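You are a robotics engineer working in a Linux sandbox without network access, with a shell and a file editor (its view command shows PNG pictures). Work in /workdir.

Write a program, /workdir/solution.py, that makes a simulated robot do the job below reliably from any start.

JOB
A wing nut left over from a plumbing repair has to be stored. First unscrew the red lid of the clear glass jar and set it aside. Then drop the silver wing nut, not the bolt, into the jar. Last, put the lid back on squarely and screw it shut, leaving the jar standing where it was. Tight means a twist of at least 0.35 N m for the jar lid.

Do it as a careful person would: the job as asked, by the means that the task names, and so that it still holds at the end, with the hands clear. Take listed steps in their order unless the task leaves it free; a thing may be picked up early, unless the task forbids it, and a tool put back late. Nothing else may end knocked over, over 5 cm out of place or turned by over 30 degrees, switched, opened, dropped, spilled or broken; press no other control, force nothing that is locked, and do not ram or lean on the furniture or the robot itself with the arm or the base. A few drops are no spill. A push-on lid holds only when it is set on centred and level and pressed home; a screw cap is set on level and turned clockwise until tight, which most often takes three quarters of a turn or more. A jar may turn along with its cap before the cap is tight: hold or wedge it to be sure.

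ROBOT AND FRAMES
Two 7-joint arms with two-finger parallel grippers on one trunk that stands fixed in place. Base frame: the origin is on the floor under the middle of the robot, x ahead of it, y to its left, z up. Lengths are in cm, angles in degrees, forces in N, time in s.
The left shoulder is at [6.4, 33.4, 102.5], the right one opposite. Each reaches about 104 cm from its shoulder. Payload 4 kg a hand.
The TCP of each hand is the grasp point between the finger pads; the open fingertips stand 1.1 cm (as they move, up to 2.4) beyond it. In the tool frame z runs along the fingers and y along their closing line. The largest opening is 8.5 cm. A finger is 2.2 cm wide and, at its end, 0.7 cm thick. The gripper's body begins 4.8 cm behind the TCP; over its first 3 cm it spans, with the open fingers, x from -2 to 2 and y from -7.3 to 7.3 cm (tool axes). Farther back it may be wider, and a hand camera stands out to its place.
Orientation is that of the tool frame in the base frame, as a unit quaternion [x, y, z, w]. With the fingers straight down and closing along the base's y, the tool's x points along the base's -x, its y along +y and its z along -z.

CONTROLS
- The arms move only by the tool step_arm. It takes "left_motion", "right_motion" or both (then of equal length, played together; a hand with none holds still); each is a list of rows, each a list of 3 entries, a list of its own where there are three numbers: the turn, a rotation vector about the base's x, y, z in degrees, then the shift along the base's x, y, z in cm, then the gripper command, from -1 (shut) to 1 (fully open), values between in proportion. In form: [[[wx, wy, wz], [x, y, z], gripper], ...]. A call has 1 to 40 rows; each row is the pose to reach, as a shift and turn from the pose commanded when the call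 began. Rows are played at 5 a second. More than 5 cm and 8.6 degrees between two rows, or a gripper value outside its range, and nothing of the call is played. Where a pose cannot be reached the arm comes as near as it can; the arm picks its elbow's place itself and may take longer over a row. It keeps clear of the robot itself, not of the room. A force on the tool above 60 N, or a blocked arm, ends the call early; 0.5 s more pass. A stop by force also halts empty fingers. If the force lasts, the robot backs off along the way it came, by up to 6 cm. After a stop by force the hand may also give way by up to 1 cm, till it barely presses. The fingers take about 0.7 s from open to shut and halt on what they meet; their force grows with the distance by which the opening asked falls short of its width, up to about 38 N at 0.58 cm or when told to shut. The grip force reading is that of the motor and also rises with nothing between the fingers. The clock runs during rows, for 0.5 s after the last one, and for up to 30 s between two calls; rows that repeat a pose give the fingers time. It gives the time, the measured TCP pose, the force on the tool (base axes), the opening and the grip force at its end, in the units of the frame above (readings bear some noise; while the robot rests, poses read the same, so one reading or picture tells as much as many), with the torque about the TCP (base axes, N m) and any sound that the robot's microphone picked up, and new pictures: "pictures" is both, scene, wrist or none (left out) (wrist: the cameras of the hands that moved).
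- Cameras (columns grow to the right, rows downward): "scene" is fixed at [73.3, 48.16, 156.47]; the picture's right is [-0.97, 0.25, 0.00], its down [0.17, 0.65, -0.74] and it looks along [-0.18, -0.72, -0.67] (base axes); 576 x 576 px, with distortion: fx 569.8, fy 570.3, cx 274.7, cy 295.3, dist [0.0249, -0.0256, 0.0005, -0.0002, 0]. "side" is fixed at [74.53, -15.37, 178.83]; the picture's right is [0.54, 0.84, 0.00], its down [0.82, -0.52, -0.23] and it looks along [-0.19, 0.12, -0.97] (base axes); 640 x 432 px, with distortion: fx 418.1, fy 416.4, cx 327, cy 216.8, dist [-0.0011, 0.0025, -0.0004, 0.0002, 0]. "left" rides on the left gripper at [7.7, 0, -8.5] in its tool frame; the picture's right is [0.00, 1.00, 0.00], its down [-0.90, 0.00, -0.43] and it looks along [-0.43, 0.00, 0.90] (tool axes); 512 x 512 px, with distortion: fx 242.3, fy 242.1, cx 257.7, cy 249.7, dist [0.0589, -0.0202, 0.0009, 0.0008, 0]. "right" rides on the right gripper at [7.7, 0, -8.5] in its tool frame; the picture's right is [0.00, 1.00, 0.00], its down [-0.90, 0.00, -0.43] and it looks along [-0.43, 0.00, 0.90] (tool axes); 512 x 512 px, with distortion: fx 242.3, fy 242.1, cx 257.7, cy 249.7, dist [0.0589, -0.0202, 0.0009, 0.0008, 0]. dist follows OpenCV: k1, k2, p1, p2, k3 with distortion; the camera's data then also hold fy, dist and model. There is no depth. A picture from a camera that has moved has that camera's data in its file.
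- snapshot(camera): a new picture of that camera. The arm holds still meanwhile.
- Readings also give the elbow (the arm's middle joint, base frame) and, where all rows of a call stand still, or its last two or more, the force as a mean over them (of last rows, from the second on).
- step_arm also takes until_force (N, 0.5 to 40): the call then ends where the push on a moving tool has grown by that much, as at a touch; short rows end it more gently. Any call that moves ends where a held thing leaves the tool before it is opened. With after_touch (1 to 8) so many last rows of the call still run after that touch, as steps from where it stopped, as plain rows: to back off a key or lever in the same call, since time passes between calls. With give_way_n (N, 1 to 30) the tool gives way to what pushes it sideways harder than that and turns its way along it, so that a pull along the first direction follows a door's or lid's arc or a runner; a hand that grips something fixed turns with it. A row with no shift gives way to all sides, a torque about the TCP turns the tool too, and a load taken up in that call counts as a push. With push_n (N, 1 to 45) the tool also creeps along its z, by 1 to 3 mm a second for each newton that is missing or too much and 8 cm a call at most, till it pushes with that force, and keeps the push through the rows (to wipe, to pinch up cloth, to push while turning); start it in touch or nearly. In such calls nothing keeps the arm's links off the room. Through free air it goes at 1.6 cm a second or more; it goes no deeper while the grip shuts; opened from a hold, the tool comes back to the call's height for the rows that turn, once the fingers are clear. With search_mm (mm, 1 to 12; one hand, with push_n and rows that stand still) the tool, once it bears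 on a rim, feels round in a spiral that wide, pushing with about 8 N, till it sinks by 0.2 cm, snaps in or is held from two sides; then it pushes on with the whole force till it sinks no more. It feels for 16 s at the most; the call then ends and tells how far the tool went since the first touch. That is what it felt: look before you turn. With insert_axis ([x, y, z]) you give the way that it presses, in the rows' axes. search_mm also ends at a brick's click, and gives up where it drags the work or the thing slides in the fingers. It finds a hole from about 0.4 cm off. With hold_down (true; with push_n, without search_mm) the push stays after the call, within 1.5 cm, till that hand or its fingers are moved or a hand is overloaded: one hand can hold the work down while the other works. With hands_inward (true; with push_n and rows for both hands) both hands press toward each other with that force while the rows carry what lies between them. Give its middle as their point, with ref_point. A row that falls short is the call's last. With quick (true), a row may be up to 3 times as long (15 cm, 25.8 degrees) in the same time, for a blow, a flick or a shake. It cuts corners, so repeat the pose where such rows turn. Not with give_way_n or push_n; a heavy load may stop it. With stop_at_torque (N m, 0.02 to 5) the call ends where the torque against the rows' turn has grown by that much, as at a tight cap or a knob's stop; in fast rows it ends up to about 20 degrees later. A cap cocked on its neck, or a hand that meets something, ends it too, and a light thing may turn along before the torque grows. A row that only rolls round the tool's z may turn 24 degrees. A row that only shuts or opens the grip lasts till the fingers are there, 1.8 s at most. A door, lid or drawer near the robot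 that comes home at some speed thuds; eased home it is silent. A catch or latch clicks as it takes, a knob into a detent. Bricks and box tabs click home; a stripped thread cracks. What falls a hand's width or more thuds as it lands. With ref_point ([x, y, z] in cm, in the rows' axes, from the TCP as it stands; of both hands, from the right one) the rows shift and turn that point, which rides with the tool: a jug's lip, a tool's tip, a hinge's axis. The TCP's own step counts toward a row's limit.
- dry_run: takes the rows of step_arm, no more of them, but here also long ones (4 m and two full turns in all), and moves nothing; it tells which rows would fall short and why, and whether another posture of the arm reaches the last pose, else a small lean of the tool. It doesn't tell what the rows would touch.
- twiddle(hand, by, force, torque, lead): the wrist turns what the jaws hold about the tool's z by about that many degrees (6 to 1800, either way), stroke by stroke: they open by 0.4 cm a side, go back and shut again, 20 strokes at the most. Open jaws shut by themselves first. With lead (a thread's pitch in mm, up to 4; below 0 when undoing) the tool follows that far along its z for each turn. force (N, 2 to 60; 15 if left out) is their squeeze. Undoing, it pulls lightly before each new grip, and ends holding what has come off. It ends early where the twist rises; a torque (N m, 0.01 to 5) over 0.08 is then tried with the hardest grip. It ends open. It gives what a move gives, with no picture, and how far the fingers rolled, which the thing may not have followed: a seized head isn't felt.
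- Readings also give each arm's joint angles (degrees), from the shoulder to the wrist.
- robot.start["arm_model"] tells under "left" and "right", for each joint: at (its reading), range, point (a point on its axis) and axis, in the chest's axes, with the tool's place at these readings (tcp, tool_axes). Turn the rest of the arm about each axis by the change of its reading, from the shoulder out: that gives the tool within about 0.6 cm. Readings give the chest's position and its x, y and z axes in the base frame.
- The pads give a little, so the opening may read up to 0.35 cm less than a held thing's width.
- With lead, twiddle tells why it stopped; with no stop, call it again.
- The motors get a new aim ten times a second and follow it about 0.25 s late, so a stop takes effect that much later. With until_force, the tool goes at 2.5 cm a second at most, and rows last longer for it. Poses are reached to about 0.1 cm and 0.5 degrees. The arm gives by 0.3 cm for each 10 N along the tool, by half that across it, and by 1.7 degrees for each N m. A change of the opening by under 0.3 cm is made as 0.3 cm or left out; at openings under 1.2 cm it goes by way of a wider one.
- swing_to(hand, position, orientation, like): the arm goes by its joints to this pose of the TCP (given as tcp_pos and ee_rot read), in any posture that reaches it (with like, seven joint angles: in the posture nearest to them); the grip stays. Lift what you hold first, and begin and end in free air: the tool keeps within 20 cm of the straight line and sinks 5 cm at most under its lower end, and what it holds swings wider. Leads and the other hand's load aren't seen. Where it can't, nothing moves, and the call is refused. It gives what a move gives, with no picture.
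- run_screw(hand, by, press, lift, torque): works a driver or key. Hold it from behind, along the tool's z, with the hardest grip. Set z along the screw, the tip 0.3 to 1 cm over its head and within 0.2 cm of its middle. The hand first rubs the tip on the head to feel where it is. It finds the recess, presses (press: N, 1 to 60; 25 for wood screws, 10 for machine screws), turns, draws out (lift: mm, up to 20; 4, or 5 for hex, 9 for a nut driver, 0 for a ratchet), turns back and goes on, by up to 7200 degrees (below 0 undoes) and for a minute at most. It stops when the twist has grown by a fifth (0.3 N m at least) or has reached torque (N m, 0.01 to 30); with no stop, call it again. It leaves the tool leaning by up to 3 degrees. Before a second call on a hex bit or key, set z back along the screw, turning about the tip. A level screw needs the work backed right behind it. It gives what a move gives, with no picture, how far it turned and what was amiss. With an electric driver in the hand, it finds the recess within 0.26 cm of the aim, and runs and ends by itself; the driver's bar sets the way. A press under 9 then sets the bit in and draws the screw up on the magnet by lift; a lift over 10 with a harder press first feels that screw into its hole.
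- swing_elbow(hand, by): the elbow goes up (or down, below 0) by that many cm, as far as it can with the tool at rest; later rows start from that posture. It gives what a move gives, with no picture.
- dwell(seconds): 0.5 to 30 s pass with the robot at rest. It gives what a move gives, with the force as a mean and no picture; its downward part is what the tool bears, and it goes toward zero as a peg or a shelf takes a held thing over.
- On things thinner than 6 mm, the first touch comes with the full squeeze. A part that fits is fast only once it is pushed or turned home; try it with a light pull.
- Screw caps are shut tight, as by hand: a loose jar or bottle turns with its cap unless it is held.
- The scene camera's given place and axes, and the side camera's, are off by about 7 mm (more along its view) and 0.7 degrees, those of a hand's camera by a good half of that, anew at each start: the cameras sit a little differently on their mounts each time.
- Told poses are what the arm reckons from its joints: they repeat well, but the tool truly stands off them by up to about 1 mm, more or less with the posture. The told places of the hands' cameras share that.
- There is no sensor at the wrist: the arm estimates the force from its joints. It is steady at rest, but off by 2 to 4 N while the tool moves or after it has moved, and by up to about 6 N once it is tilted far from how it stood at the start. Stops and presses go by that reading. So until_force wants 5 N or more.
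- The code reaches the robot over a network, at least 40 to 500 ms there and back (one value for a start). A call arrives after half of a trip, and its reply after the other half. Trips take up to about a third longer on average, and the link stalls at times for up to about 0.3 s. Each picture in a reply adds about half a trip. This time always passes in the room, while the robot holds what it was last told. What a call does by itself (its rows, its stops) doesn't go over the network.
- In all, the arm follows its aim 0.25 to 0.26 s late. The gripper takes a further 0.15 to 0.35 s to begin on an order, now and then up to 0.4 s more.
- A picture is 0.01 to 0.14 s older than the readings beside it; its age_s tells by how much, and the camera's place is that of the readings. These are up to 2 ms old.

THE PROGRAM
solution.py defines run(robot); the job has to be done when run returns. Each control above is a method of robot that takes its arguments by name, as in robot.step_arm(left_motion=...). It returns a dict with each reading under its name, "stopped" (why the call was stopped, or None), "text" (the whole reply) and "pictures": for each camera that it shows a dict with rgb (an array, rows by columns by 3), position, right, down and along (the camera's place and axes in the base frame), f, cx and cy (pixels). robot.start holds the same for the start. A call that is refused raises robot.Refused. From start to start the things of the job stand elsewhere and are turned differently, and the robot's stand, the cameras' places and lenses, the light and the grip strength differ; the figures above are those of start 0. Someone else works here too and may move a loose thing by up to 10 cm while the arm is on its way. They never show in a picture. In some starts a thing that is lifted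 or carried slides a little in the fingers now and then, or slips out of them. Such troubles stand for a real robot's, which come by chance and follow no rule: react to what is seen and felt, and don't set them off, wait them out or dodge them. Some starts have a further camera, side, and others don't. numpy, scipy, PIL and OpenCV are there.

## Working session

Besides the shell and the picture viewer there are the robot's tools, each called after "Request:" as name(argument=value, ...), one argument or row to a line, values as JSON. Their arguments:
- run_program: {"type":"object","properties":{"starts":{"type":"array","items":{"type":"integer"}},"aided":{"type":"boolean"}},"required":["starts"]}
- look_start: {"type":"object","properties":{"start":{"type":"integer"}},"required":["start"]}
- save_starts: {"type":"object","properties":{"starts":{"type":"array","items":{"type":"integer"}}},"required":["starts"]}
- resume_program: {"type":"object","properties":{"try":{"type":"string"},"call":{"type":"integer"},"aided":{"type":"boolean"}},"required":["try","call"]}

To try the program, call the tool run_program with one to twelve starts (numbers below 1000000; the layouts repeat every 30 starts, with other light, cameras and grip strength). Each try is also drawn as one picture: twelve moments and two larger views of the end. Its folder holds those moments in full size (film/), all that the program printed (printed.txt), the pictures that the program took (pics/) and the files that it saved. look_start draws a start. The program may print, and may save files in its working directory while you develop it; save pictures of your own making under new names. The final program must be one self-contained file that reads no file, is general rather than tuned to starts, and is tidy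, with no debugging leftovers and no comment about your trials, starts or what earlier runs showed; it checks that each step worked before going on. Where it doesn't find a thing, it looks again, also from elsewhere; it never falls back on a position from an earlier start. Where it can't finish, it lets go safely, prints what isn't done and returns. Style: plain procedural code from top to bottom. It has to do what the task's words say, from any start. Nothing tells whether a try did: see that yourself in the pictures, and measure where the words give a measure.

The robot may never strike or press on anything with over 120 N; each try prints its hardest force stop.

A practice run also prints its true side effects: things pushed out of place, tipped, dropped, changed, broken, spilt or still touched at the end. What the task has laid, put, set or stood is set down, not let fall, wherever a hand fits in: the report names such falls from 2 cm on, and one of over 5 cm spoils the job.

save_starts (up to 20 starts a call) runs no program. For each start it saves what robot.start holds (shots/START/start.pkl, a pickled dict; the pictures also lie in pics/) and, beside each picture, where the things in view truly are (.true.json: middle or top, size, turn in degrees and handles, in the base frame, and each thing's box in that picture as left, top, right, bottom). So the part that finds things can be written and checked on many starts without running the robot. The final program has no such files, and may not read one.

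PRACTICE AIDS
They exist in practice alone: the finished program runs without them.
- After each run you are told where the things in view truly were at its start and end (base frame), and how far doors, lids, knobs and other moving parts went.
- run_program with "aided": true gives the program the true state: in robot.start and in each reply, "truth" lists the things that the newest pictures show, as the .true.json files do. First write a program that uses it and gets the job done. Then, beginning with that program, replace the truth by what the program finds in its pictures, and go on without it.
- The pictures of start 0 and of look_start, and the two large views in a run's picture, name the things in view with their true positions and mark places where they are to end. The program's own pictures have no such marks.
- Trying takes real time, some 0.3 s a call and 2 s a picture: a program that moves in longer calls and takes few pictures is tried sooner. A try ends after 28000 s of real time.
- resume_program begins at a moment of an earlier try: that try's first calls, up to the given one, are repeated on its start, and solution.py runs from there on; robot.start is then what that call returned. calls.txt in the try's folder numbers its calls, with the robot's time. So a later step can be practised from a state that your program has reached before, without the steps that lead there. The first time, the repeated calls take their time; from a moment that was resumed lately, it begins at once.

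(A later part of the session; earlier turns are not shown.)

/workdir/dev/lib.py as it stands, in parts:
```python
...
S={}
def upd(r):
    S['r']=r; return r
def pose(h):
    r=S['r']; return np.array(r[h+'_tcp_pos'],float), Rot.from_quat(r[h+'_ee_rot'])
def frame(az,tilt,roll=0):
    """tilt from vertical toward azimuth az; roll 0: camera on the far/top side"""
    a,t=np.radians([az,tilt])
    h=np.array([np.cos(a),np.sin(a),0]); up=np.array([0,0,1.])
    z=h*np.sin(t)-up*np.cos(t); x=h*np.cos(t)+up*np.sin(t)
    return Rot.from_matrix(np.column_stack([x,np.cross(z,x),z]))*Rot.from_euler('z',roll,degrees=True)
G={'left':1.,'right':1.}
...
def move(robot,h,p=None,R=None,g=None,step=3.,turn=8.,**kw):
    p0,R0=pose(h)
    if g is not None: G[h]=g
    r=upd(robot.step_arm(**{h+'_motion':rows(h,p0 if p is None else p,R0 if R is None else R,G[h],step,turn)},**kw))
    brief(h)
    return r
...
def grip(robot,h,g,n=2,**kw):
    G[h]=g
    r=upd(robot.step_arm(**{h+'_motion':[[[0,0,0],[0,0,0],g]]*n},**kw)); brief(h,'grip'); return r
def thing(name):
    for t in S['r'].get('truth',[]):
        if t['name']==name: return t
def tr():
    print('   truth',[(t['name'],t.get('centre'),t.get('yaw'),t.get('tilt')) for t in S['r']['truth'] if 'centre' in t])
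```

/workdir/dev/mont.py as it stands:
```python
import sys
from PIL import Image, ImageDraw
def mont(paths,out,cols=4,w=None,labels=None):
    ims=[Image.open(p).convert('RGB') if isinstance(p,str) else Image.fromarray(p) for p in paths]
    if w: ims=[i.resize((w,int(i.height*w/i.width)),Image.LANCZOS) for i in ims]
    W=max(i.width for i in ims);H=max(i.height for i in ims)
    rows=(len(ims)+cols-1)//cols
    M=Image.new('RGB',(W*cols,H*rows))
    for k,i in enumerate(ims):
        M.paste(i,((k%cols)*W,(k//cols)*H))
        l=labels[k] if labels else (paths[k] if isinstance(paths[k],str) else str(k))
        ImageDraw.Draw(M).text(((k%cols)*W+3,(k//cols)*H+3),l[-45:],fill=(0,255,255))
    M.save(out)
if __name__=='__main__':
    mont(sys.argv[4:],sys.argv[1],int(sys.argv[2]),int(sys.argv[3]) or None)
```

```bash
cd /workdir; cat runs/006_start0/printed.txt | cut -c1-300
```

```text
grip left t 62.8 [66.15, 1.99, 90.4] [ 0.001  0.008 -1.   ] F [1.9, 1.8, 1.2] T [0.1, 0.33, -0.02] op 6.12 37.1 J [32.2, 60.0, 18.5, 34.8, -15.6, 86.8, -2.0] stop None
rel 90 0.075 65.9 [66.14, 1.97, 90.48] yaw 70.0 F [2.1, -1.3, 2.1] [-1.0, -3.3, 1.2] T [0.0, 0.44, -0.01] [-0.45, -0.2, 0.87] 6.12 None []
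rel 0 0.6 67.5 [66.19, 1.99, 90.65] yaw 69.9 F [0.7, -1.6, -8.1] [-0.8, -2.6, 4.0] T [0.26, 0.17, 0.06] [-0.54, -0.24, 0.69] 6.12 None []
     lid [66.2, 2.0, 89.7] -93.0 0 [88.9, 90.5] jar 177.0
rel 0 -0.3 68.7 [66.19, 1.97, 90.57] yaw 69.9 F [1.5, 0.0, -6.1] [0.0, -3.0, 0.3] T [-0.07, 0.51, 0.04] [-0.34, -0.41, 0.78] 6.12 None []
grip left t 71.1 [66.19, 2.0, 90.51] [-0.001  0.002 -1.   ] F [0.8, -0.4, -0.4] T [-0.03, 0.33, 0.03] op 7.48 0.1 J [35.5, 61.1, 32.5, 34.8, -28.0, 88.7, -87.5] stop None
 left t 74.3 [66.07, 1.96, 90.7] [-0.002 -0.002 -1.   ] F [0.3, -0.8, -0.9] T [0.21, 0.22, -0.03] op 7.48 0.0 J [31.7, 59.7, 17.4, 34.6, -15.1, 87.0, -2.0] stop None
grip left t 76.2 [66.13, 2.05, 90.61] [-0.002  0.002 -1.   ] F [0.5, 0.9, 0.3] T [0.41, 0.14, 0.1] op 6.04 37.4 J [31.8, 59.9, 17.5, 34.6, -15.0, 87.0, -2.3] stop None
rel 90 0.075 79.4 [66.14, 1.94, 90.71] yaw 69.9 F [1.4, -1.7, -1.2] [-1.3, -3.3, 0.3] T [0.2, 0.2, -0.02] [-0.35, -0.44, 0.76] 6.04 None []
rel 0 0.6 80.9 [66.1, 2.0, 90.92] yaw 69.9 F [2.8, -1.8, -8.9] [-0.9, -2.6, 2.9] T [0.2, 0.36, -0.02] [-0.23, -0.39, 0.6] 6.04 None []
     lid [66.1, 2.1, 89.8] -3.0 0 [89.0, 90.6] jar 177.0
rel 0 -0.3 82.2 [66.14, 1.94, 90.79] yaw 69.9 F [1.6, -2.5, -5.5] [-1.2, -1.6, 1.8] T [0.34, 0.33, 0.12] [-0.34, -0.28, 0.74] 6.04 None []
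grip left t 84.3 [66.15, 1.94, 90.77] [ 0.001 -0.002 -1.   ] F [1.3, 0.1, -0.5] T [-0.04, 0.37, 0.11] op 7.44 0.2 J [35.4, 60.6, 31.5, 35.3, -27.1, 88.3, -87.7] stop None
 left t 87.4 [66.1, 2.02, 90.68] [-0.002 -0.002 -1.   ] F [1.4, 0.2, -0.1] T [-0.04, 0.36, 0.12] op 7.44 0.0 J [31.4, 59.7, 16.3, 34.6, -14.1, 86.9, -2.3] stop None
grip left t 89.3 [66.1, 2.06, 90.69] [-0.002  0.    -1.   ] F [1.6, -0.7, 1.7] T [0.19, 0.33, 0.11] op 6.12 37.7 J [31.4, 59.7, 16.4, 34.8, -14.1, 86.8, -2.4] stop None
rel 90 0.075 92.4 [66.15, 1.97, 90.78] yaw 70.5 F [1.0, -1.0, 3.7] [-0.6, -1.8, 0.4] T [0.06, 0.19, -0.11] [-0.46, -0.27, 0.83] 6.12 None []
rel 0 0.6 94.5 [66.12, 2.01, 90.98] yaw 70.4 F [0.3, -0.7, -3.4] [-0.9, -1.3, -1.3] T [0.15, 0.22, -0.09] [-0.35, -0.25, 0.59] 6.12 stopped in row 4 (left hand): the force on the tool changed by as much as was asked; the commanded pose now lies on the row's line, as far along as the tool got ["stopp
     lid [66.1, 2.1, 89.9] 87.0 0 [89.1, 90.6] jar 178.0
rel 0 -0.3 95.8 [66.13, 2.02, 90.8] yaw 70.4 F [0.0, -0.4, 2.3] [0.6, -1.0, -5.6] T [0.1, 0.27, -0.03] [-0.31, -0.24, 0.56] 6.12 None []
grip left t 97.1 [66.13, 2.04, 90.66] [ 0.  0. -1.] F [0.8, -1.6, 1.0] T [0.18, 0.35, -0.03] op 7.48 0.0 J [35.3, 60.7, 31.4, 35.2, -27.0, 88.4, -88.3] stop None
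 left t 100.2 [66.13, 2.02, 90.55] [-0.004  0.003 -1.   ] F [2.1, -0.9, -0.7] T [0.15, 0.46, 0.02] op 7.48 0.1 J [31.4, 60.0, 16.2, 34.2, -13.9, 87.2, -2.3] stop None
grip left t 102.1 [66.15, 2.0, 90.54] [-0.003  0.007 -1.   ] F [1.0, 1.9, 0.9] T [0.09, 0.26, 0.03] op 6.04 37.3 J [31.5, 60.1, 16.3, 34.1, -13.8, 87.3, -2.5] stop None
rel 90 0.075 105.2 [66.16, 2.04, 90.64] yaw 70.0 F [1.1, 0.5, 0.3] [-0.1, -2.9, -3.7] T [0.09, 0.36, 0.03] [-0.5, 0.0, 0.51] 6.04 None []
rel 0 0.6 106.8 [66.14, 2.0, 91.19] yaw 70.0 F [0.8, 0.7, -1.5] [0.5, -2.8, -2.8] T [0.01, 0.29, 0.02] [-0.47, -0.05, 0.57] 6.04 None []
     lid [66.1, 2.0, 90.4] 177.0 0 [89.7, 91.2] jar 178.0
rel 0 4 108.7 [66.09, 1.96, 95.17] yaw 70.0 F [2.0, -1.0, -0.5] [0.7, -2.1, -3.5] T [0.08, 0.56, 0.0] [-0.46, -0.08, 0.59] 6.04 None []
   truth [('glass jar', [66.1, 2.1, 85.1], 178.0, 0), ('jar lid', [66.1, 1.9, 94.4], 177.0, 0), ('bolt', [71.8, 9.0, 80.9], -90.0, 0), ('hand brush', [78.7, -35.0, 83.9], -5.0, 0), ('left low cupboard door', [59.6, 1.4, 44.1], None, None)]
```

```bash
cd /workdir; cat dev/lib.py > solution.py; cat >> solution.py <<'E'
def rel(robot,w,d,n,**kw):
    r=upd(robot.step_arm(left_motion=[[[0,0,w*k/n],[0,0,d*k/n],G['left']] for k in range(1,n+1)],**kw))
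    print('rel',w,d,r['time_s'],r['left_tcp_pos'],'yaw',round(np.degrees(np.arctan2(*pose('left')[1].apply([1,0,0])[1::-1])),1),'F',r['left_ft_force'],r['right_ft_force'],'T',r['left_torque'],r['right_torque'],r['left_opening'],[l for l in r['text'].split('\n') if not l.startswith(('left','right','chest','time'))])
    return r
def lid(cam='right'):
    upd({**S['r'],'truth':ROB[0].snapshot(camera=cam)['truth']})
    t=thing('jar lid'); print('     lid',t['centre'],t['yaw'],t['tilt'],t['foot_top_z'],'jar',thing('glass jar'))
ROB=[]
def run(robot):
    ROB.append(robot)
    upd(robot.start); G['right']=-1; G['left']=-1
    spot=np.array([64.5,13.5])
    move(robot,'left',[*spot,95],frame(20,0))
    move(robot,'left',[*spot,83.5])
    move(robot,'left',[*spot,81],step=.3,until_force=6)
    z=pose('left')[0][2]
    grip(robot,'left',.85,1)
    move(robot,'left',[*spot,97],pictures='both'); tr()
    n=np.array([69.1,-12.9,80.]); R=frame(-13,25)
    move(robot,'left',n+[0,0,22],R,g=0)
    move(robot,'left',n+[0,0,10],R,pictures='both')
    move(robot,'left',n+[0,0,5],R,pictures='wrist')
    zt=R.apply([0,0,1])
    move(robot,'left',n+[0,0,.75]-zt*1.9,R,step=.5,until_force=6,pictures='wrist')
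    grip(robot,'left',-1,1,pictures='both'); tr()
    move(robot,'left',n+[0,0,20],R,pictures='wrist'); tr()
    move(robot,'left',[66.15,2,96],frame(25,0),pictures='both'); tr()
    robot.snapshot(camera='right')
    move(robot,'left',[66.15,2,91],frame(25,0),step=.5,until_force=6,pictures='both'); tr()
    robot.snapshot(camera='right')
    r=grip(robot,'left',-.55,1,pictures='both'); print(r['text']); tr()
    move(robot,'left',[66.15,2,97],frame(25,0),pictures='both'); tr()
    robot.snapshot(camera='right')
E
```

```text
(no output)
```

Request:
resume_program(
  try="006_start0",
  call=45,
  aided=true,
)

```text
start 0: the program ran to its end; ended at 141 s after 18 calls; force stops 0; side effects: parts jar was pushed out of place; parts jar is still touched; picture: runs/007_start0/film.png
truly, at the start (base frame, cm): glass jar middle [85.2, -13.6, 84.9], turned 163.0 degrees; wing nut middle [69.1, -12.9, 81.0], turned 167.0 degrees; parts jar top [85.2, -13.6, 80.4], turned 163.0 degrees
truly, at the end (base frame, cm): glass jar middle [66.1, 2.1, 85.1], turned 178.0 degrees; wing nut middle [65.0, 1.4, 81.5], turned -155.0 degrees; parts jar top [66.1, 2.1, 80.6], turned 178.0 degrees; bolt middle [71.8, 9.0, 80.9], turned -90.0 degrees; jar lid middle [64.5, 13.4, 80.7], turned 126.0 degrees; hand brush middle [78.7, -35.0, 83.9], turned -5.0 degrees; left low cupboard door middle [59.6, 1.4, 44.1], turned to 0.0 degrees (shut 0.0, open 108.0)
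truly, parts that move: left low cupboard door turns from 0 (shut) to 108 (open) degrees: 0 at the start, 0 to 0 on the way, 0 at the end; right low cupboard door turns from 0 (shut) to 108 (open) degrees: 0 at the start, 0 to 0 on the way, 0 at the end
 -47.8] stop None
   truth [('glass jar', [66.1, 2.1, 85.1], 178.0, 0), ('wing nut', [66.1, 1.9, 94.1], -155.0, 25), ('bolt', [71.8, 9.0, 80.9], -90.0, 0), ('jar lid', [64.5, 13.4, 80.7], 126.0, 0), ('hand brush', [78.7, -35.0, 83.9], -5.0, 0), ('left low cupboard door', [59.6, 1.4, 44.1], None, None)]
 left t 137.2 [66.16, 1.93, 90.96] [-0.002 -0.002 -1.   ] F [1.5, 0.1, 2.5] T [0.03, 0.4, 0.05] op 1.24 37.7 J [32.1, 59.7, 19.1, 34.4, -16.5, 87.4, -46.3] stop None
   truth [('glass jar', [66.1, 2.1, 85.1], 178.0, 0), ('wing nut', [66.1, 1.9, 89.0], -155.0, 25), ('bolt', [71.8, 9.0, 80.9], -90.0, 0), ('jar lid', [64.5, 13.4, 80.7], 126.0, 0), ('hand brush', [78.7, -35.0, 83.9], -5.0, 0), ('left low cupboard door', [59.6, 1.4, 44.1], None, None)]
grip left t 139.1 [66.16, 2.04, 90.98] [ 0.002  0.002 -1.   ] F [0.3, -0.3, 1.1] T [0.16, 0.19, 0.01] op 1.88 0.0 J [32.2, 59.7, 19.2, 34.4, -16.3, 87.4, -46.4] stop None
time_s: 139.1
left_tcp_pos: [66.16, 2.04, 90.98]
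left_ee_rot: [0.976, 0.216, 0.001, -0.001]
left_ft_force: [0.3, -0.3, 1.1]
left_mean force: [0.51, -0.51, 0.93]
left_torque: [0.16, 0.19, 0.01]
left_opening: 1.88
left_gripper_force: 0.0
left_joint angles: [32.2, 59.7, 19.2, 34.4, -16.3, 87.4, -46.4]
left_elbow: [37.1, 14.01, 123.51]
right_tcp_pos: [66.02, 2.13, 85.15]
right_ee_rot: [0.757, 0.169, 0.615, -0.14]
right_ft_force: [-0.3, -3.3, -3.3]
right_mean force: [-0.86, -3.41, -2.91]
right_torque: [-0.31, -0.01, 0.79]
right_opening: 7.12
right_gripper_force: 37.6
right_joint angles: [30.5, 61.4, -4.7, 114.0, -8.4, -74.1, 4.6]
right_elbow: [38.09, -14.7, 122.69]
left joints allow a turn about the tool's z of: [230.0, -130.0]
chest position: [0.01, -0.0, 102.46]
chest axes: [[1.0, 0.0, 0.0], [0.0, 1.0, 0.0], [0.0, 0.0, 1.0]]
   truth [('glass jar', [66.1, 2.1, 85.1], 178.0, 0), ('wing nut', [65.0, 1.4, 81.5], -155.0, 0), ('bolt', [71.8, 9.0, 80.9], -90.0, 0), ('jar lid', [64.5, 13.4, 80.7], 126.0, 0), ('hand brush', [78.7, -35.0, 83.9], -5.0, 0), ('left low cupboard door', [59.6, 1.4, 44.1], None, None)]
 left t 140.7 [66.16, 1.98, 96.92] [ 0.002  0.002 -1.   ] F [-0.1, -0.6, -0.8] T [0.05, 0.14, 0.09] op 1.96 0.0 J [30.5, 60.3, 19.0, 21.7, -16.4, 98.9, -48.4] stop None
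   truth [('glass jar', [66.1, 2.1, 85.1], 178.0, 0), ('wing nut', [65.0, 1.4, 81.5], -155.0, 0), ('bolt', [71.8, 9.0, 80.9], -90.0, 0), ('jar lid', [64.5, 13.4, 80.7], 126.0, 0), ('hand brush', [78.7, -35.0, 83.9], -5.0, 0), ('left low cupboard door', [59.6, 1.4, 44.1], None, None)]
```

```bash
cd /workdir; grep -v '^\(left_\|right_\|chest\)' runs/007_start0/printed.txt | cut -c1-260; python3 dev/mont.py dev/m.png 4 480 $(ls runs/007_start0/pics/*{left,right}.png | sort| tail -n 12)
```

```text
 left t 111.5 [64.43, 13.44, 94.99] [-0.004 -0.001 -1.   ] F [2.3, -1.1, -0.5] T [0.27, 0.51, 0.01] op 6.04 37.2 J [27.8, 47.7, 23.6, 53.4, -17.5, 82.1, -28.7] stop None
 left t 113.2 [64.58, 13.57, 83.56] [-0.004 -0.001 -1.   ] F [1.2, -0.4, 0.0] T [0.03, 0.41, 0.11] op 6.04 37.0 J [28.0, 53.5, 21.6, 63.5, -18.8, 66.5, -26.8] stop None
 left t 115.5 [64.56, 13.51, 81.95] [-0.004 -0.001 -1.   ] F [1.5, 0.3, 1.8] T [-0.05, 0.32, 0.14] op 6.04 37.9 J [27.9, 54.6, 21.2, 64.3, -19.1, 64.6, -26.6] stop stopped in row 8 (left hand): the force on the tool changed by as much as was asked; the command
grip left t 117.1 [64.56, 13.61, 81.89] [-0.004 -0.001 -1.   ] F [0.8, 0.6, 0.0] T [0.14, 0.26, 0.13] op 7.92 0.2 J [27.8, 54.6, 21.2, 64.4, -19.1, 64.5, -26.5] stop None
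 left t 119.0 [64.45, 13.42, 97.02] [-0.004  0.001 -1.   ] F [1.0, -0.6, -0.9] T [0.23, 0.25, 0.09] op 7.92 0.0 J [27.0, 47.1, 22.1, 50.4, -16.1, 85.1, -30.0] stop None
   truth [('glass jar', [66.1, 2.1, 85.1], 178.0, 0), ('wing nut', [69.1, -12.9, 81.0], 167.0, 0), ('bolt', [71.8, 9.0, 80.9], -90.0, 0), ('jar lid', [64.5, 13.4, 80.7], 126.0, 0), ('hand brush', [78.7, -35.0, 83.9], -5.0, 0), ('left low cupboard door', [59.6,
 left t 122.0 [69.13, -12.83, 101.99] [ 0.408 -0.094 -0.908] F [0.3, -0.3, 0.0] T [-0.1, 0.16, -0.07] op 4.24 0.2 J [44.3, 56.7, 19.8, 25.7, -7.0, 76.0, -23.0] stop None
 left t 123.6 [69.05, -12.97, 90.0] [ 0.413 -0.097 -0.906] F [1.1, -0.9, 0.0] T [0.03, 0.28, -0.1] op 4.24 0.0 J [47.8, 58.1, 21.7, 46.1, -9.1, 54.9, -22.7] stop None
 left t 125.3 [69.14, -12.87, 85.03] [ 0.414 -0.093 -0.905] F [-0.6, 0.3, -1.3] T [-0.14, 0.03, 0.09] op 4.24 0.0 J [48.1, 60.8, 21.4, 49.7, -9.3, 48.8, -23.6] stop None
 left t 127.3 [68.31, -12.77, 82.52] [ 0.413 -0.097 -0.906] F [0.2, -0.6, 3.4] T [0.11, 0.44, 0.13] op 4.24 0.2 J [48.7, 61.2, 20.9, 53.7, -9.3, 44.4, -23.4] stop None
grip left t 129.4 [68.35, -12.77, 82.72] [ 0.415 -0.097 -0.905] F [0.5, 0.6, 3.9] T [0.03, 0.42, -0.07] op 1.24 37.8 J [48.7, 61.1, 21.0, 53.7, -9.2, 44.5, -23.4] stop None
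   truth [('glass jar', [66.1, 2.1, 85.1], 178.0, 0), ('wing nut', [69.1, -12.9, 81.0], 167.0, 0), ('bolt', [71.8, 9.0, 80.9], -90.0, 0), ('jar lid', [64.5, 13.4, 80.7], 126.0, 0), ('hand brush', [78.7, -35.0, 83.9], -5.0, 0), ('left low cupboard door', [59.6,
 left t 131.7 [69.09, -12.85, 99.77] [ 0.409 -0.098 -0.907] F [1.7, -0.2, -0.4] T [0.0, 0.4, -0.16] op 1.24 37.5 J [45.5, 55.8, 20.8, 32.1, -7.9, 70.5, -22.6] stop None
   truth [('glass jar', [66.1, 2.1, 85.1], 178.0, 0), ('wing nut', [69.8, -13.0, 98.0], 167.0, 0), ('bolt', [71.8, 9.0, 80.9], -90.0, 0), ('jar lid', [64.5, 13.4, 80.7], 126.0, 0), ('hand brush', [78.7, -35.0, 83.9], -5.0, 0), ('left low cupboard door', [59.6,
 left t 133.9 [66.12, 1.96, 95.99] [-0.002 -0.002 -1.   ] F [-0.4, -0.3, -0.8] T [0.1, 0.1, -0.03] op 1.24 38.0 J [30.9, 59.8, 19.4, 24.6, -16.9, 96.7, -47.8] stop None
   truth [('glass jar', [66.1, 2.1, 85.1], 178.0, 0), ('wing nut', [66.1, 1.9, 94.1], -155.0, 25), ('bolt', [71.8, 9.0, 80.9], -90.0, 0), ('jar lid', [64.5, 13.4, 80.7], 126.0, 0), ('hand brush', [78.7, -35.0, 83.9], -5.0, 0), ('left low cupboard door', [59.6,
 left t 137.2 [66.16, 1.93, 90.96] [-0.002 -0.002 -1.   ] F [1.5, 0.1, 2.5] T [0.03, 0.4, 0.05] op 1.24 37.7 J [32.1, 59.7, 19.1, 34.4, -16.5, 87.4, -46.3] stop None
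   truth [('glass jar', [66.1, 2.1, 85.1], 178.0, 0), ('wing nut', [66.1, 1.9, 89.0], -155.0, 25), ('bolt', [71.8, 9.0, 80.9], -90.0, 0), ('jar lid', [64.5, 13.4, 80.7], 126.0, 0), ('hand brush', [78.7, -35.0, 83.9], -5.0, 0), ('left low cupboard door', [59.6,
grip left t 139.1 [66.16, 2.04, 90.98] [ 0.002  0.002 -1.   ] F [0.3, -0.3, 1.1] T [0.16, 0.19, 0.01] op 1.88 0.0 J [32.2, 59.7, 19.2, 34.4, -16.3, 87.4, -46.4] stop None
time_s: 139.1
left joints allow a turn about the tool's z of: [230.0, -130.0]
   truth [('glass jar', [66.1, 2.1, 85.1], 178.0, 0), ('wing nut', [65.0, 1.4, 81.5], -155.0, 0), ('bolt', [71.8, 9.0, 80.9], -90.0, 0), ('jar lid', [64.5, 13.4, 80.7], 126.0, 0), ('hand brush', [78.7, -35.0, 83.9], -5.0, 0), ('left low cupboard door', [59.6, 
 left t 140.7 [66.16, 1.98, 96.92] [ 0.002  0.002 -1.   ] F [-0.1, -0.6, -0.8] T [0.05, 0.14, 0.09] op 1.96 0.0 J [30.5, 60.3, 19.0, 21.7, -16.4, 98.9, -48.4] stop None
   truth [('glass jar', [66.1, 2.1, 85.1], 178.0, 0), ('wing nut', [65.0, 1.4, 81.5], -155.0, 0), ('bolt', [71.8, 9.0, 80.9], -90.0, 0), ('jar lid', [64.5, 13.4, 80.7], 126.0, 0), ('hand brush', [78.7, -35.0, 83.9], -5.0, 0), ('left low cupboard door', [59.6, 
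```

View /workdir/dev/m.png

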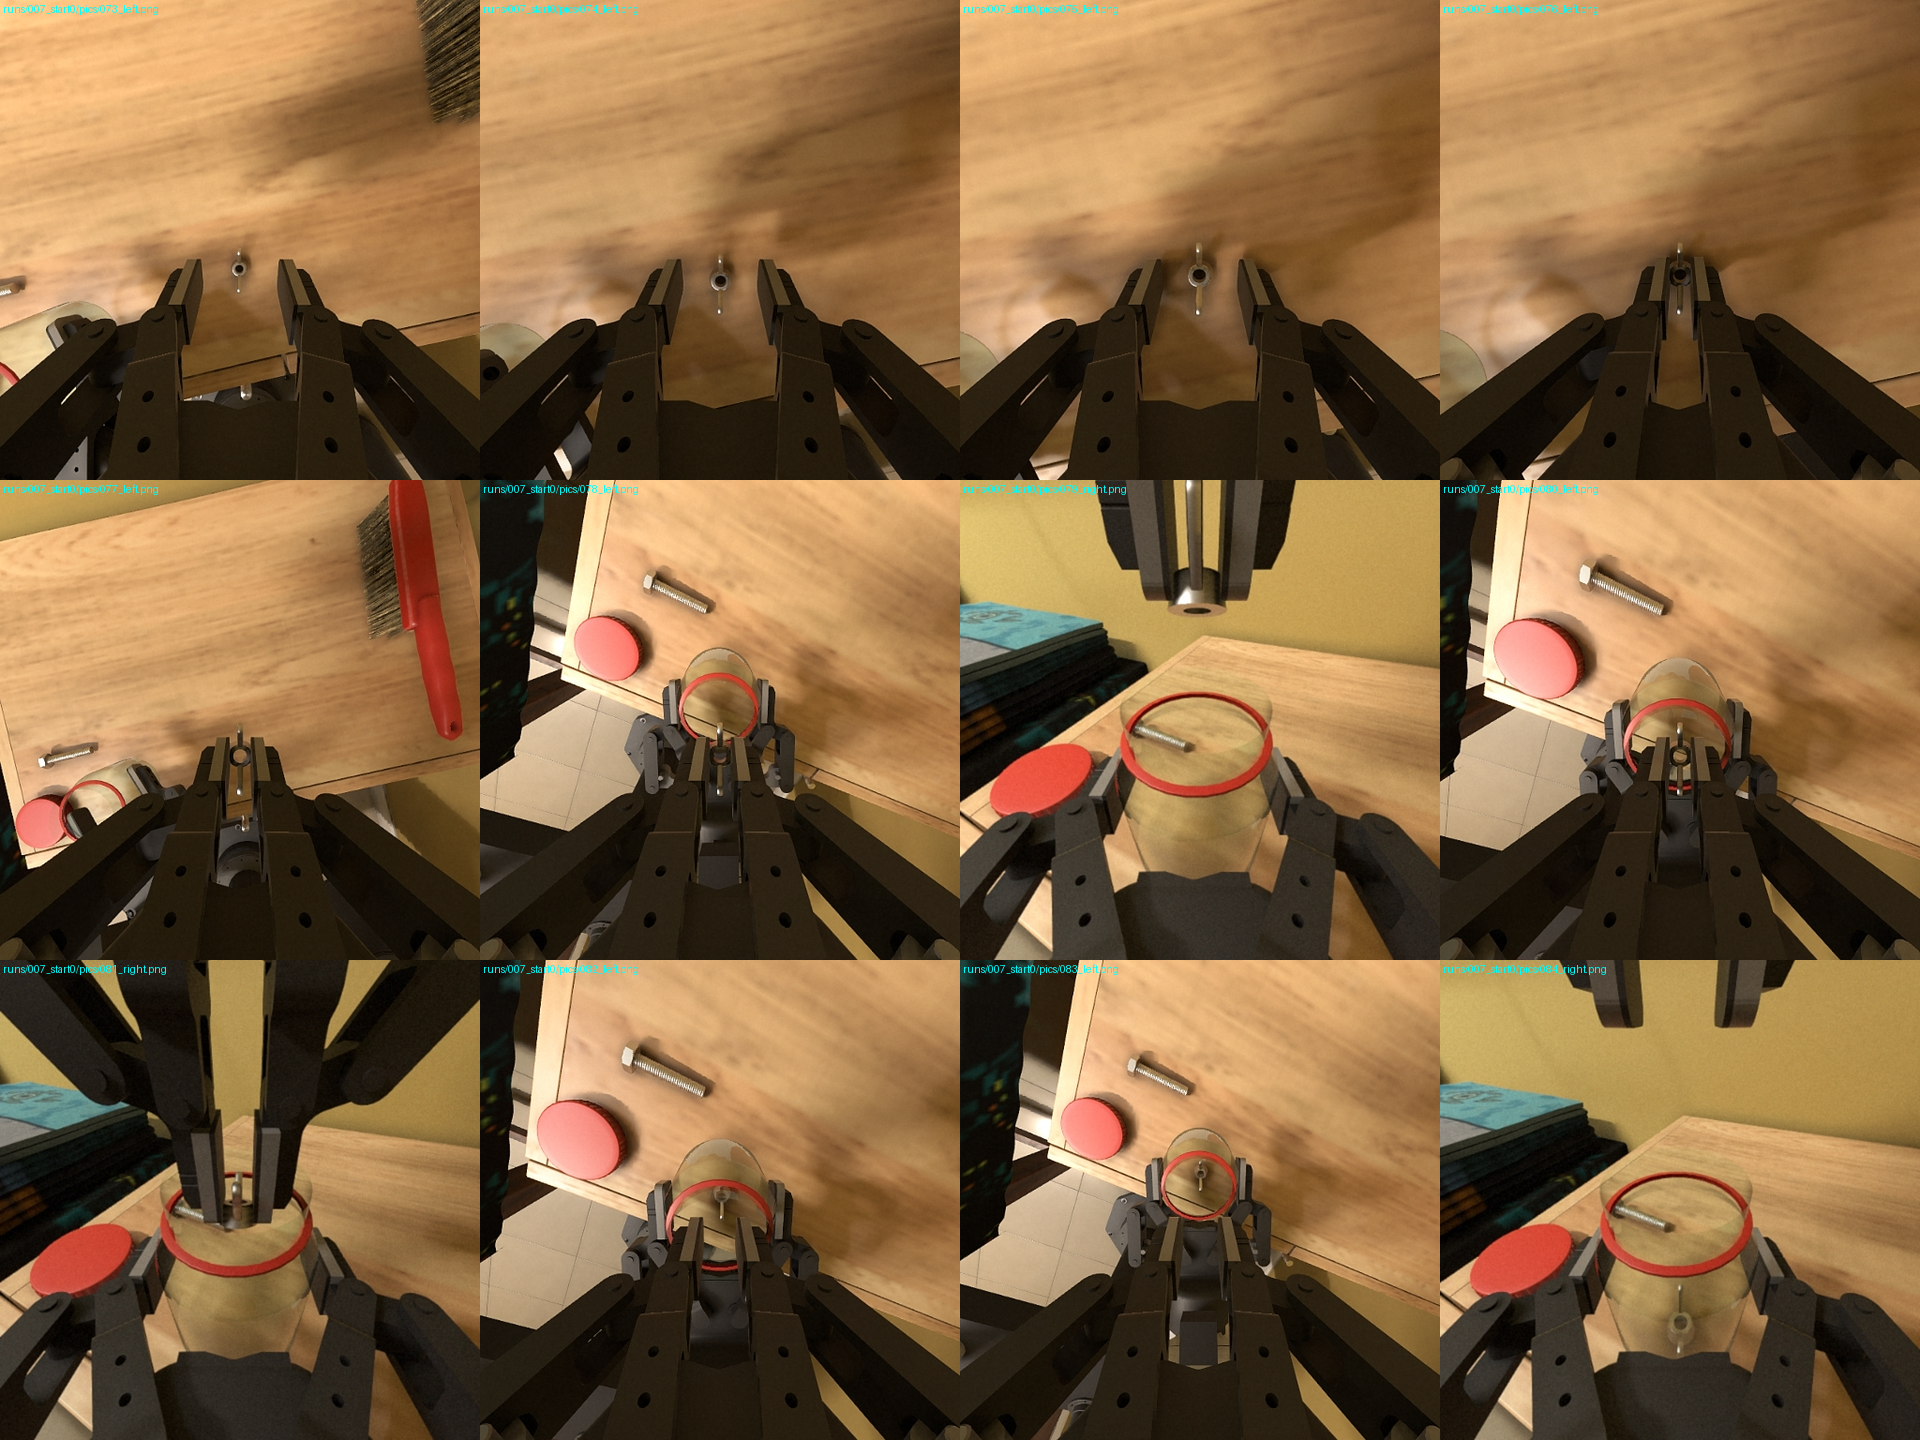

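```bash
cd /workdir; cat dev/lib.py > solution.py; cat >> solution.py <<'E'
def rel(robot,w,d,n,**kw):
    r=upd(robot.step_arm(left_motion=[[[0,0,w*k/n],[0,0,d*k/n],G['left']] for k in range(1,n+1)],**kw))
    print('rel',w,d,r['time_s'],r['left_tcp_pos'],'yaw',round(np.degrees(np.arctan2(*pose('left')[1].apply([1,0,0])[1::-1])),1),'F',r['left_ft_force'],r['right_ft_force'],'T',r['left_torque'],r['right_torque'],r['left_opening'],[l for l in r['text'].split('\n') if not l.startswith(('left','right','chest','time'))])
    return r
def lid(cam='right'):
    upd({**S['r'],'truth':ROB[0].snapshot(camera=cam)['truth']})
    t=thing('jar lid'); j=thing('glass jar'); print('     lid',t['centre'],t['yaw'],t['tilt'],t['foot_top_z'],'jar',j['centre'],j['yaw'],j['tilt'])
ROB=[]
def run(robot):
    ROB.append(robot)
    upd(robot.start); G['right']=-1; G['left']=.85
    spot=np.array([64.5,13.4])
    move(robot,'left',[*spot,96],frame(20,0))
    move(robot,'left',[*spot,88],pictures='wrist')
    move(robot,'left',[*spot,82.0],step=1)
    grip(robot,'left',-1,1,pictures='wrist')
    move(robot,'left',[*spot,95])
    move(robot,'left',[66.1,2.1,94],frame(70,0),pictures='wrist'); lid()
    move(robot,'left',[66.1,2.1,92])
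    rel(robot,0,-2,10,until_force=6); lid()
    for k in range(7):
        r=rel(robot,-90,-.075,18,stop_at_torque=.3,push_n=5); lid()
        if r['stopped']: break
        grip(robot,'left',.75,1)
        move(robot,'left',[66.1,2.1,pose('left')[0][2]],frame(70,0))
        grip(robot,'left',-1,1)
    for k in range(4):
        rel(robot,-3,0,3); 
    lid()
    grip(robot,'left',.75,1)
    lid()
E
```

```text
(no output)
```

Request:
resume_program(
  try="007_start0",
  call=63,
  aided=true,
)

```text
start 0: the program ran to its end; ended at 205 s after 34 calls; force stops 0; side effects: parts jar was pushed out of place; parts jar is still touched; picture: runs/008_start0/film.png
truly, at the start (base frame, cm): glass jar middle [85.2, -13.6, 84.9], turned 163.0 degrees; wing nut middle [69.1, -12.9, 81.0], turned 167.0 degrees; parts jar top [85.2, -13.6, 80.4], turned 163.0 degrees
truly, at the end (base frame, cm): glass jar middle [66.1, 2.1, 85.0], turned 177.0 degrees; wing nut middle [64.9, 1.4, 81.4], turned -156.0 degrees; parts jar top [66.0, 2.1, 80.5], turned 177.0 degrees; jar lid middle [66.2, 2.0, 89.5], turned -129.0 degrees; bolt middle [71.8, 9.0, 80.9], turned -90.0 degrees; hand brush middle [78.7, -35.0, 83.9], turned -5.0 degrees; left low cupboard door middle [59.6, 1.4, 44.1], turned to 0.0 degrees (shut 0.0, open 108.0)
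truly, parts that move: left low cupboard door turns from 0 (shut) to 108 (open) degrees: 0 at the start, 0 to 0 on the way, 0 at the end; right low cupboard door turns from 0 (shut) to 108 (open) degrees: 0 at the start, 0 to 0 on the way, 0 at the end
]
     lid [66.1, 2.0, 89.5] -4.0 0 [88.8, 90.3] jar [66.1, 2.1, 84.9] 177.0 0
grip left t 177.6 [66.17, 2.05, 90.48] [ 0.003  0.008 -1.   ] F [1.1, -0.7, -0.6] T [0.11, 0.29, 0.06] op 7.48 0.0 J [30.0, 59.6, 10.1, 34.7, -8.3, 86.1, -4.3] stop None
 left t 180.7 [66.13, 2.13, 90.27] [ 0.002  0.001 -1.   ] F [1.2, 0.0, 0.0] T [-0.07, 0.18, 0.11] op 7.48 0.0 J [33.4, 59.8, 23.3, 36.1, -19.9, 86.3, -90.0] stop None
grip left t 182.7 [66.16, 2.1, 90.26] [ 0.     0.003 -1.   ] F [0.3, -0.7, -0.6] T [0.0, 0.13, 0.05] op 6.04 37.4 J [33.4, 60.0, 23.2, 35.8, -19.9, 86.5, -89.9] stop None
rel -90 -0.075 187.5 [66.14, 2.1, 90.17] yaw -20.3 F [1.0, 0.4, 6.5] [-0.4, -1.7, -2.4] T [-0.02, 0.55, 0.1] [-0.31, -0.15, 0.59] 6.04 []
     lid [66.1, 2.1, 89.4] -94.0 0 [88.7, 90.2] jar [66.1, 2.1, 84.9] 177.0 0
grip left t 189.5 [66.12, 2.1, 90.16] [-0.002 -0.002 -1.   ] F [0.0, 1.0, 0.4] T [-0.17, 0.11, 0.09] op 7.44 0.1 J [29.1, 59.6, 7.7, 35.4, -6.7, 85.4, -4.4] stop None
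 left t 192.8 [66.12, 2.12, 89.82] [ 0.003  0.002 -1.   ] F [0.5, -1.7, -1.2] T [0.33, 0.24, 0.08] op 7.44 0.0 J [33.2, 59.7, 21.8, 37.0, -18.5, 85.2, -90.5] stop None
grip left t 194.8 [66.14, 2.05, 89.83] [ 0.004  0.005 -1.   ] F [1.1, -0.4, -0.8] T [0.12, 0.2, 0.06] op 6.08 37.2 J [33.2, 59.9, 21.8, 36.6, -18.5, 85.5, -90.6] stop None
rel -90 -0.075 196.9 [66.16, 2.05, 89.82] yaw 44.4 F [2.0, -0.8, 0.5] [-1.0, -2.4, -1.5] T [0.13, 0.24, -0.15] [-0.2, -0.25, 0.75] 6.08 ['stopped in row 6 (left hand): the torque grew by the amount asked; the commanded pose is now the measured one']
     lid [66.2, 2.1, 89.5] -119.0 1 [88.7, 90.3] jar [66.1, 2.1, 84.9] 177.0 1
rel -3 0 198.8 [66.18, 2.03, 89.82] yaw 42.6 F [2.5, -1.6, -0.7] [-1.9, -1.1, -1.6] T [0.17, 0.33, 0.49] [-0.2, -0.3, 0.21] 6.08 []
rel -3 0 200.1 [66.19, 2.03, 89.82] yaw 40.0 F [1.2, -1.8, 0.1] [-2.0, -1.3, -1.5] T [0.2, 0.21, 0.48] [-0.19, -0.3, 0.15] 6.08 []
rel -3 0 201.5 [66.18, 2.03, 89.81] yaw 36.8 F [3.8, -1.3, -0.1] [-1.6, -1.4, -2.0] T [0.14, 0.56, 0.66] [-0.17, -0.29, 0.01] 6.08 []
rel -3 0 202.8 [66.16, 2.03, 89.8] yaw 33.8 F [2.2, -0.5, -0.7] [-2.1, -1.2, -2.0] T [-0.04, 0.34, 0.62] [-0.19, -0.23, -0.03] 6.08 []
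     lid [66.2, 2.0, 89.4] -130.0 1 [88.6, 90.3] jar [66.1, 2.1, 84.9] 176.0 1
grip left t 204.4 [66.15, 2.03, 89.8] [-0.001 -0.002 -1.   ] F [1.1, -1.4, -1.3] T [0.19, 0.3, -0.02] op 7.48 0.1 J [31.2, 59.8, 15.2, 36.0, -13.3, 85.2, -55.2] stop None
     lid [66.2, 2.0, 89.5] -129.0 1 [88.6, 90.3] jar [66.1, 2.1, 85.0] 177.0 1
```

```bash
cd /workdir; grep -v '^\(left_\|right_\|chest\| left\|grip\)' runs/008_start0/printed.txt | cut -c1-360
```

```text
     lid [66.1, 2.3, 92.7] 176.0 1 [91.9, 93.5] jar [66.1, 2.1, 85.1] 178.0 0
rel 0 -2 156.3 [66.14, 2.08, 91.81] yaw 70.0 F [1.3, 0.2, 1.0] [0.2, -2.7, -4.6] T [-0.04, 0.27, 0.04] [-0.29, -0.27, 0.93] 6.04 ["stopped in row 4 (left hand): the force on the tool changed by as much as was asked; the commanded pose now lies on the row's line, as far along as the tool got"]
     lid [66.2, 2.3, 90.6] 176.0 0 [89.8, 91.4] jar [66.1, 2.1, 84.9] 178.0 0
rel -90 -0.075 163.0 [66.11, 2.13, 90.87] yaw -20.0 F [-2.1, -0.5, 3.4] [2.7, -0.9, -2.6] T [0.08, 0.53, 0.12] [-0.39, 0.04, 0.66] 6.04 []
     lid [66.3, 2.0, 89.7] 86.0 0 [88.9, 90.4] jar [66.3, 2.0, 84.9] 177.0 0
rel -90 -0.075 175.5 [66.17, 2.05, 90.49] yaw -20.0 F [-0.7, 0.4, 4.9] [0.9, -2.3, -2.2] T [0.11, 0.35, 0.12] [-0.35, -0.02, 0.59] 6.12 []
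     lid [66.1, 2.0, 89.5] -4.0 0 [88.8, 90.3] jar [66.1, 2.1, 84.9] 177.0 0
rel -90 -0.075 187.5 [66.14, 2.1, 90.17] yaw -20.3 F [1.0, 0.4, 6.5] [-0.4, -1.7, -2.4] T [-0.02, 0.55, 0.1] [-0.31, -0.15, 0.59] 6.04 []
     lid [66.1, 2.1, 89.4] -94.0 0 [88.7, 90.2] jar [66.1, 2.1, 84.9] 177.0 0
rel -90 -0.075 196.9 [66.16, 2.05, 89.82] yaw 44.4 F [2.0, -0.8, 0.5] [-1.0, -2.4, -1.5] T [0.13, 0.24, -0.15] [-0.2, -0.25, 0.75] 6.08 ['stopped in row 6 (left hand): the torque grew by the amount asked; the commanded pose is now the measured one']
     lid [66.2, 2.1, 89.5] -119.0 1 [88.7, 90.3] jar [66.1, 2.1, 84.9] 177.0 1
rel -3 0 198.8 [66.18, 2.03, 89.82] yaw 42.6 F [2.5, -1.6, -0.7] [-1.9, -1.1, -1.6] T [0.17, 0.33, 0.49] [-0.2, -0.3, 0.21] 6.08 []
rel -3 0 200.1 [66.19, 2.03, 89.82] yaw 40.0 F [1.2, -1.8, 0.1] [-2.0, -1.3, -1.5] T [0.2, 0.21, 0.48] [-0.19, -0.3, 0.15] 6.08 []
rel -3 0 201.5 [66.18, 2.03, 89.81] yaw 36.8 F [3.8, -1.3, -0.1] [-1.6, -1.4, -2.0] T [0.14, 0.56, 0.66] [-0.17, -0.29, 0.01] 6.08 []
rel -3 0 202.8 [66.16, 2.03, 89.8] yaw 33.8 F [2.2, -0.5, -0.7] [-2.1, -1.2, -2.0] T [-0.04, 0.34, 0.62] [-0.19, -0.23, -0.03] 6.08 []
     lid [66.2, 2.0, 89.4] -130.0 1 [88.6, 90.3] jar [66.1, 2.1, 84.9] 176.0 1
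     lid [66.2, 2.0, 89.5] -129.0 1 [88.6, 90.3] jar [66.1, 2.1, 85.0] 177.0 1
```

```bash
cd /workdir; tail -5 runs/008_start0/calls.txt; python3 - <<'E'
s=open('solution.py').read()
s=s[:s.index('def run(')]+'''def run(robot):
    ROB.append(robot)
    upd(robot.start); G['right']=-1; G['left']=-1
    grip(robot,'left',-1,1)
    for k in range(7): rel(robot,2.5,0,2)
    lid()
    for k in range(22):
        rel(robot,-3,0,2)
        if k%6==5: lid()
    lid()
'''
open('solution.py','w').write(s)
E
```

```text
93 201.5 s step_arm
94 202.8 s step_arm
95 203.0 s snapshot
96 204.4 s step_arm
97 204.7 s snapshot
```

Request:
resume_program(
  try="008_start0",
  call=97,
  aided=true,
)

```text
start 0: the program ran to its end; ended at 242 s after 35 calls; force stops 0; side effects: parts jar was pushed out of place; parts jar is still touched; parts jar/cap is still touched; picture: runs/009_start0/film.png
truly, at the start (base frame, cm): glass jar middle [85.2, -13.6, 84.9], turned 163.0 degrees; wing nut middle [69.1, -12.9, 81.0], turned 167.0 degrees; parts jar top [85.2, -13.6, 80.4], turned 163.0 degrees
truly, at the end (base frame, cm): glass jar middle [65.8, 2.1, 85.0], turned 156.0 degrees; wing nut middle [64.6, 1.9, 81.4], turned -177.0 degrees; parts jar top [65.9, 2.2, 80.5], turned 156.0 degrees; jar lid middle [65.6, 2.1, 89.5], turned -154.0 degrees; bolt middle [71.8, 9.0, 80.9], turned -90.0 degrees; hand brush middle [78.7, -35.0, 83.9], turned -5.0 degrees; left low cupboard door middle [59.6, 1.4, 44.1], turned to 0.0 degrees (shut 0.0, open 108.0)
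truly, parts that move: left low cupboard door turns from 0 (shut) to 108 (open) degrees: 0 at the start, 0 to 0 on the way, 0 at the end
.8, 0.1] [-0.4, -0.3, -1.8] T [0.09, 0.11, 0.63] [-0.47, -0.19, 0.04] 6.08 []
     lid [66.2, 2.0, 89.5] -128.0 1 [88.6, 90.3] jar [66.1, 2.1, 84.9] 176.0 1
rel -3 0 223.5 [66.17, 2.02, 89.85] yaw 30.9 F [0.5, -1.2, -0.5] [-0.2, -0.2, -2.2] T [-0.12, 0.22, 0.68] [-0.49, -0.17, 0.05] 6.08 []
rel -3 0 224.7 [66.17, 2.02, 89.85] yaw 27.7 F [0.9, -2.0, 0.7] [-0.4, -0.4, -1.9] T [0.14, 0.25, 0.74] [-0.49, -0.17, 0.03] 6.08 []
rel -3 0 225.8 [66.19, 1.99, 89.85] yaw 25.7 F [0.7, -3.3, 0.6] [0.4, 0.2, -1.5] T [-0.06, 0.32, 1.36] [-0.18, -0.08, -0.6] 6.08 []
rel -3 0 226.9 [66.24, 2.1, 89.83] yaw 21.9 F [2.2, -2.7, -0.2] [-0.9, 0.1, -2.2] T [0.03, 0.3, 1.02] [-0.24, -0.33, -0.39] 6.04 []
rel -3 0 228.1 [66.2, 2.06, 89.84] yaw 19.2 F [2.4, -3.7, 0.8] [-1.2, 0.2, -2.2] T [0.24, 0.36, 1.21] [-0.36, -0.18, -0.47] 6.0 []
rel -3 0 229.3 [66.16, 1.95, 89.85] yaw 16.6 F [0.7, -3.1, 1.5] [-0.6, 0.0, -2.1] T [-0.09, 0.39, 1.15] [-0.63, -0.24, -0.53] 6.0 []
     lid [66.0, 1.9, 89.4] -138.0 1 [88.6, 90.2] jar [66.0, 2.0, 84.9] 172.0 1
rel -3 0 230.8 [66.22, 2.06, 89.84] yaw 12.9 F [1.5, -1.5, 1.6] [-2.2, 0.7, -3.5] T [0.14, 0.21, 0.94] [-0.41, -0.11, -0.63] 6.0 []
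rel -3 0 231.9 [66.2, 1.99, 89.87] yaw 9.1 F [1.0, -2.6, 2.7] [-1.4, -0.7, -4.0] T [0.16, 0.2, 0.57] [-0.45, -0.22, 0.0] 6.0 []
rel -3 0 233.0 [66.16, 2.0, 89.87] yaw 6.4 F [0.8, -1.7, 2.8] [-0.9, -0.6, -2.8] T [0.12, 0.32, 0.51] [-0.55, -0.19, 0.17] 6.0 []
rel -3 0 234.3 [66.18, 1.94, 89.87] yaw 3.7 F [1.7, -1.4, 3.9] [-0.2, -1.6, -2.1] T [-0.12, 0.44, 0.86] [-0.58, -0.04, -0.23] 6.0 []
rel -3 0 235.4 [66.15, 1.96, 89.88] yaw 1.7 F [1.4, -1.9, 2.4] [0.8, -2.5, -0.6] T [-0.06, 0.4, 1.44] [-0.62, -0.13, -0.68] 6.0 []
rel -3 0 236.5 [66.15, 1.97, 89.88] yaw -0.6 F [1.1, -2.5, 3.2] [-0.2, -2.0, 0.0] T [0.01, 0.29, 1.65] [-0.75, -0.22, -0.86] 6.0 []
     lid [65.9, 2.0, 89.5] -153.0 2 [88.6, 90.3] jar [66.0, 2.0, 85.0] 157.0 2
rel -3 0 238.0 [66.15, 1.9, 89.89] yaw -3.8 F [2.4, -3.3, 1.2] [0.7, -0.6, 1.0] T [0.14, 0.5, 1.91] [-0.85, -0.03, -0.97] 6.04 []
rel -3 0 239.1 [66.17, 1.89, 89.88] yaw -6.5 F [5.1, -4.6, 1.6] [0.0, 0.6, 1.3] T [0.18, 0.53, 1.89] [-0.9, -0.21, -1.09] 6.08 []
rel -3 0 240.2 [66.24, 1.92, 89.88] yaw -10.3 F [4.5, -3.7, 2.0] [-1.3, 0.4, 0.9] T [0.1, 0.27, 1.58] [-0.58, -0.28, -0.65] 6.12 []
rel -3 0 241.5 [66.17, 1.94, 89.86] yaw -13.1 F [2.5, -3.5, 1.4] [-1.2, 0.2, 1.6] T [0.26, 0.18, 1.5] [-0.78, -0.09, -0.75] 6.12 []
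     lid [65.6, 2.0, 89.5] -154.0 2 [88.6, 90.4] jar [65.8, 2.1, 85.0] 156.0 2
```

```bash
cd /workdir; grep -v '^\(left_\|right_\|chest\| left\|grip\)' runs/009_start0/printed.txt | cut -c1-260 | head -22
```

```text
rel 2.5 0 208.0 [66.14, 2.0, 89.86] yaw 34.2 F [0.9, -1.3, 0.3] [0.1, -2.6, -1.2] T [0.14, 0.3, -0.65] [-0.25, -0.05, 1.29] 6.08 []
rel 2.5 0 209.1 [66.15, 2.05, 89.86] yaw 36.8 F [0.1, -0.5, 0.1] [0.3, -2.3, -1.8] T [0.12, 0.22, -0.64] [-0.29, -0.03, 1.26] 6.08 []
rel 2.5 0 210.3 [66.15, 2.04, 89.86] yaw 39.5 F [2.0, -1.1, -0.9] [0.1, -1.8, -1.4] T [0.15, 0.31, -0.6] [-0.25, -0.04, 1.22] 6.08 []
rel 2.5 0 211.4 [66.15, 2.03, 89.87] yaw 42.1 F [0.6, -1.7, -1.0] [-0.1, -1.6, -1.4] T [0.28, 0.21, -0.51] [-0.26, -0.03, 1.15] 6.08 []
rel 2.5 0 212.6 [66.15, 2.03, 89.87] yaw 44.7 F [0.8, -2.3, 1.7] [0.0, -1.1, -1.2] T [0.32, 0.25, -0.32] [-0.25, -0.04, 1.07] 6.08 []
rel 2.5 0 213.7 [66.16, 2.03, 89.87] yaw 47.5 F [1.5, -0.2, 1.4] [-0.1, -1.0, -1.8] T [0.05, 0.47, -0.23] [-0.27, -0.06, 1.01] 6.08 []
rel 2.5 0 214.8 [66.16, 2.02, 89.87] yaw 49.8 F [1.2, -1.1, 1.4] [0.0, -0.9, -1.9] T [0.24, 0.29, -0.19] [-0.26, -0.07, 0.96] 6.08 []
     lid [66.2, 2.1, 89.5] -112.0 1 [88.7, 90.3] jar [66.1, 2.1, 84.9] 177.0 1
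rel -3 0 216.3 [66.17, 2.05, 89.87] yaw 48.1 F [2.3, -1.6, 0.9] [-0.4, 0.1, -1.8] T [0.25, 0.34, 0.28] [-0.56, -0.24, 0.4] 6.08 []
rel -3 0 217.5 [66.17, 2.02, 89.87] yaw 45.1 F [2.7, -2.1, 1.0] [-0.7, -0.1, -1.7] T [0.33, 0.47, 0.45] [-0.49, -0.23, 0.35] 6.08 []
rel -3 0 218.7 [66.17, 2.01, 89.87] yaw 41.9 F [2.7, -0.7, 0.0] [-0.7, -0.4, -1.5] T [0.04, 0.43, 0.5] [-0.47, -0.22, 0.26] 6.08 []
rel -3 0 219.8 [66.17, 2.01, 89.86] yaw 39.0 F [0.7, -2.2, 0.3] [-0.5, -0.5, -1.4] T [0.23, 0.25, 0.48] [-0.45, -0.22, 0.2] 6.08 []
rel -3 0 220.9 [66.17, 2.03, 89.86] yaw 36.5 F [-0.8, -2.0, 0.5] [-0.2, -0.1, -1.5] T [0.13, 0.05, 0.53] [-0.5, -0.18, 0.08] 6.08 []
rel -3 0 222.1 [66.17, 2.01, 89.85] yaw 33.4 F [0.1, -1.8, 0.1] [-0.4, -0.3, -1.8] T [0.09, 0.11, 0.63] [-0.47, -0.19, 0.04] 6.08 []
     lid [66.2, 2.0, 89.5] -128.0 1 [88.6, 90.3] jar [66.1, 2.1, 84.9] 176.0 1
rel -3 0 223.5 [66.17, 2.02, 89.85] yaw 30.9 F [0.5, -1.2, -0.5] [-0.2, -0.2, -2.2] T [-0.12, 0.22, 0.68] [-0.49, -0.17, 0.05] 6.08 []
rel -3 0 224.7 [66.17, 2.02, 89.85] yaw 27.7 F [0.9, -2.0, 0.7] [-0.4, -0.4, -1.9] T [0.14, 0.25, 0.74] [-0.49, -0.17, 0.03] 6.08 []
rel -3 0 225.8 [66.19, 1.99, 89.85] yaw 25.7 F [0.7, -3.3, 0.6] [0.4, 0.2, -1.5] T [-0.06, 0.32, 1.36] [-0.18, -0.08, -0.6] 6.08 []
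rel -3 0 226.9 [66.24, 2.1, 89.83] yaw 21.9 F [2.2, -2.7, -0.2] [-0.9, 0.1, -2.2] T [0.03, 0.3, 1.02] [-0.24, -0.33, -0.39] 6.04 []
rel -3 0 228.1 [66.2, 2.06, 89.84] yaw 19.2 F [2.4, -3.7, 0.8] [-1.2, 0.2, -2.2] T [0.24, 0.36, 1.21] [-0.36, -0.18, -0.47] 6.0 []
rel -3 0 229.3 [66.16, 1.95, 89.85] yaw 16.6 F [0.7, -3.1, 1.5] [-0.6, 0.0, -2.1] T [-0.09, 0.39, 1.15] [-0.63, -0.24, -0.53] 6.0 []
     lid [66.0, 1.9, 89.4] -138.0 1 [88.6, 90.2] jar [66.0, 2.0, 84.9] 172.0 1
```

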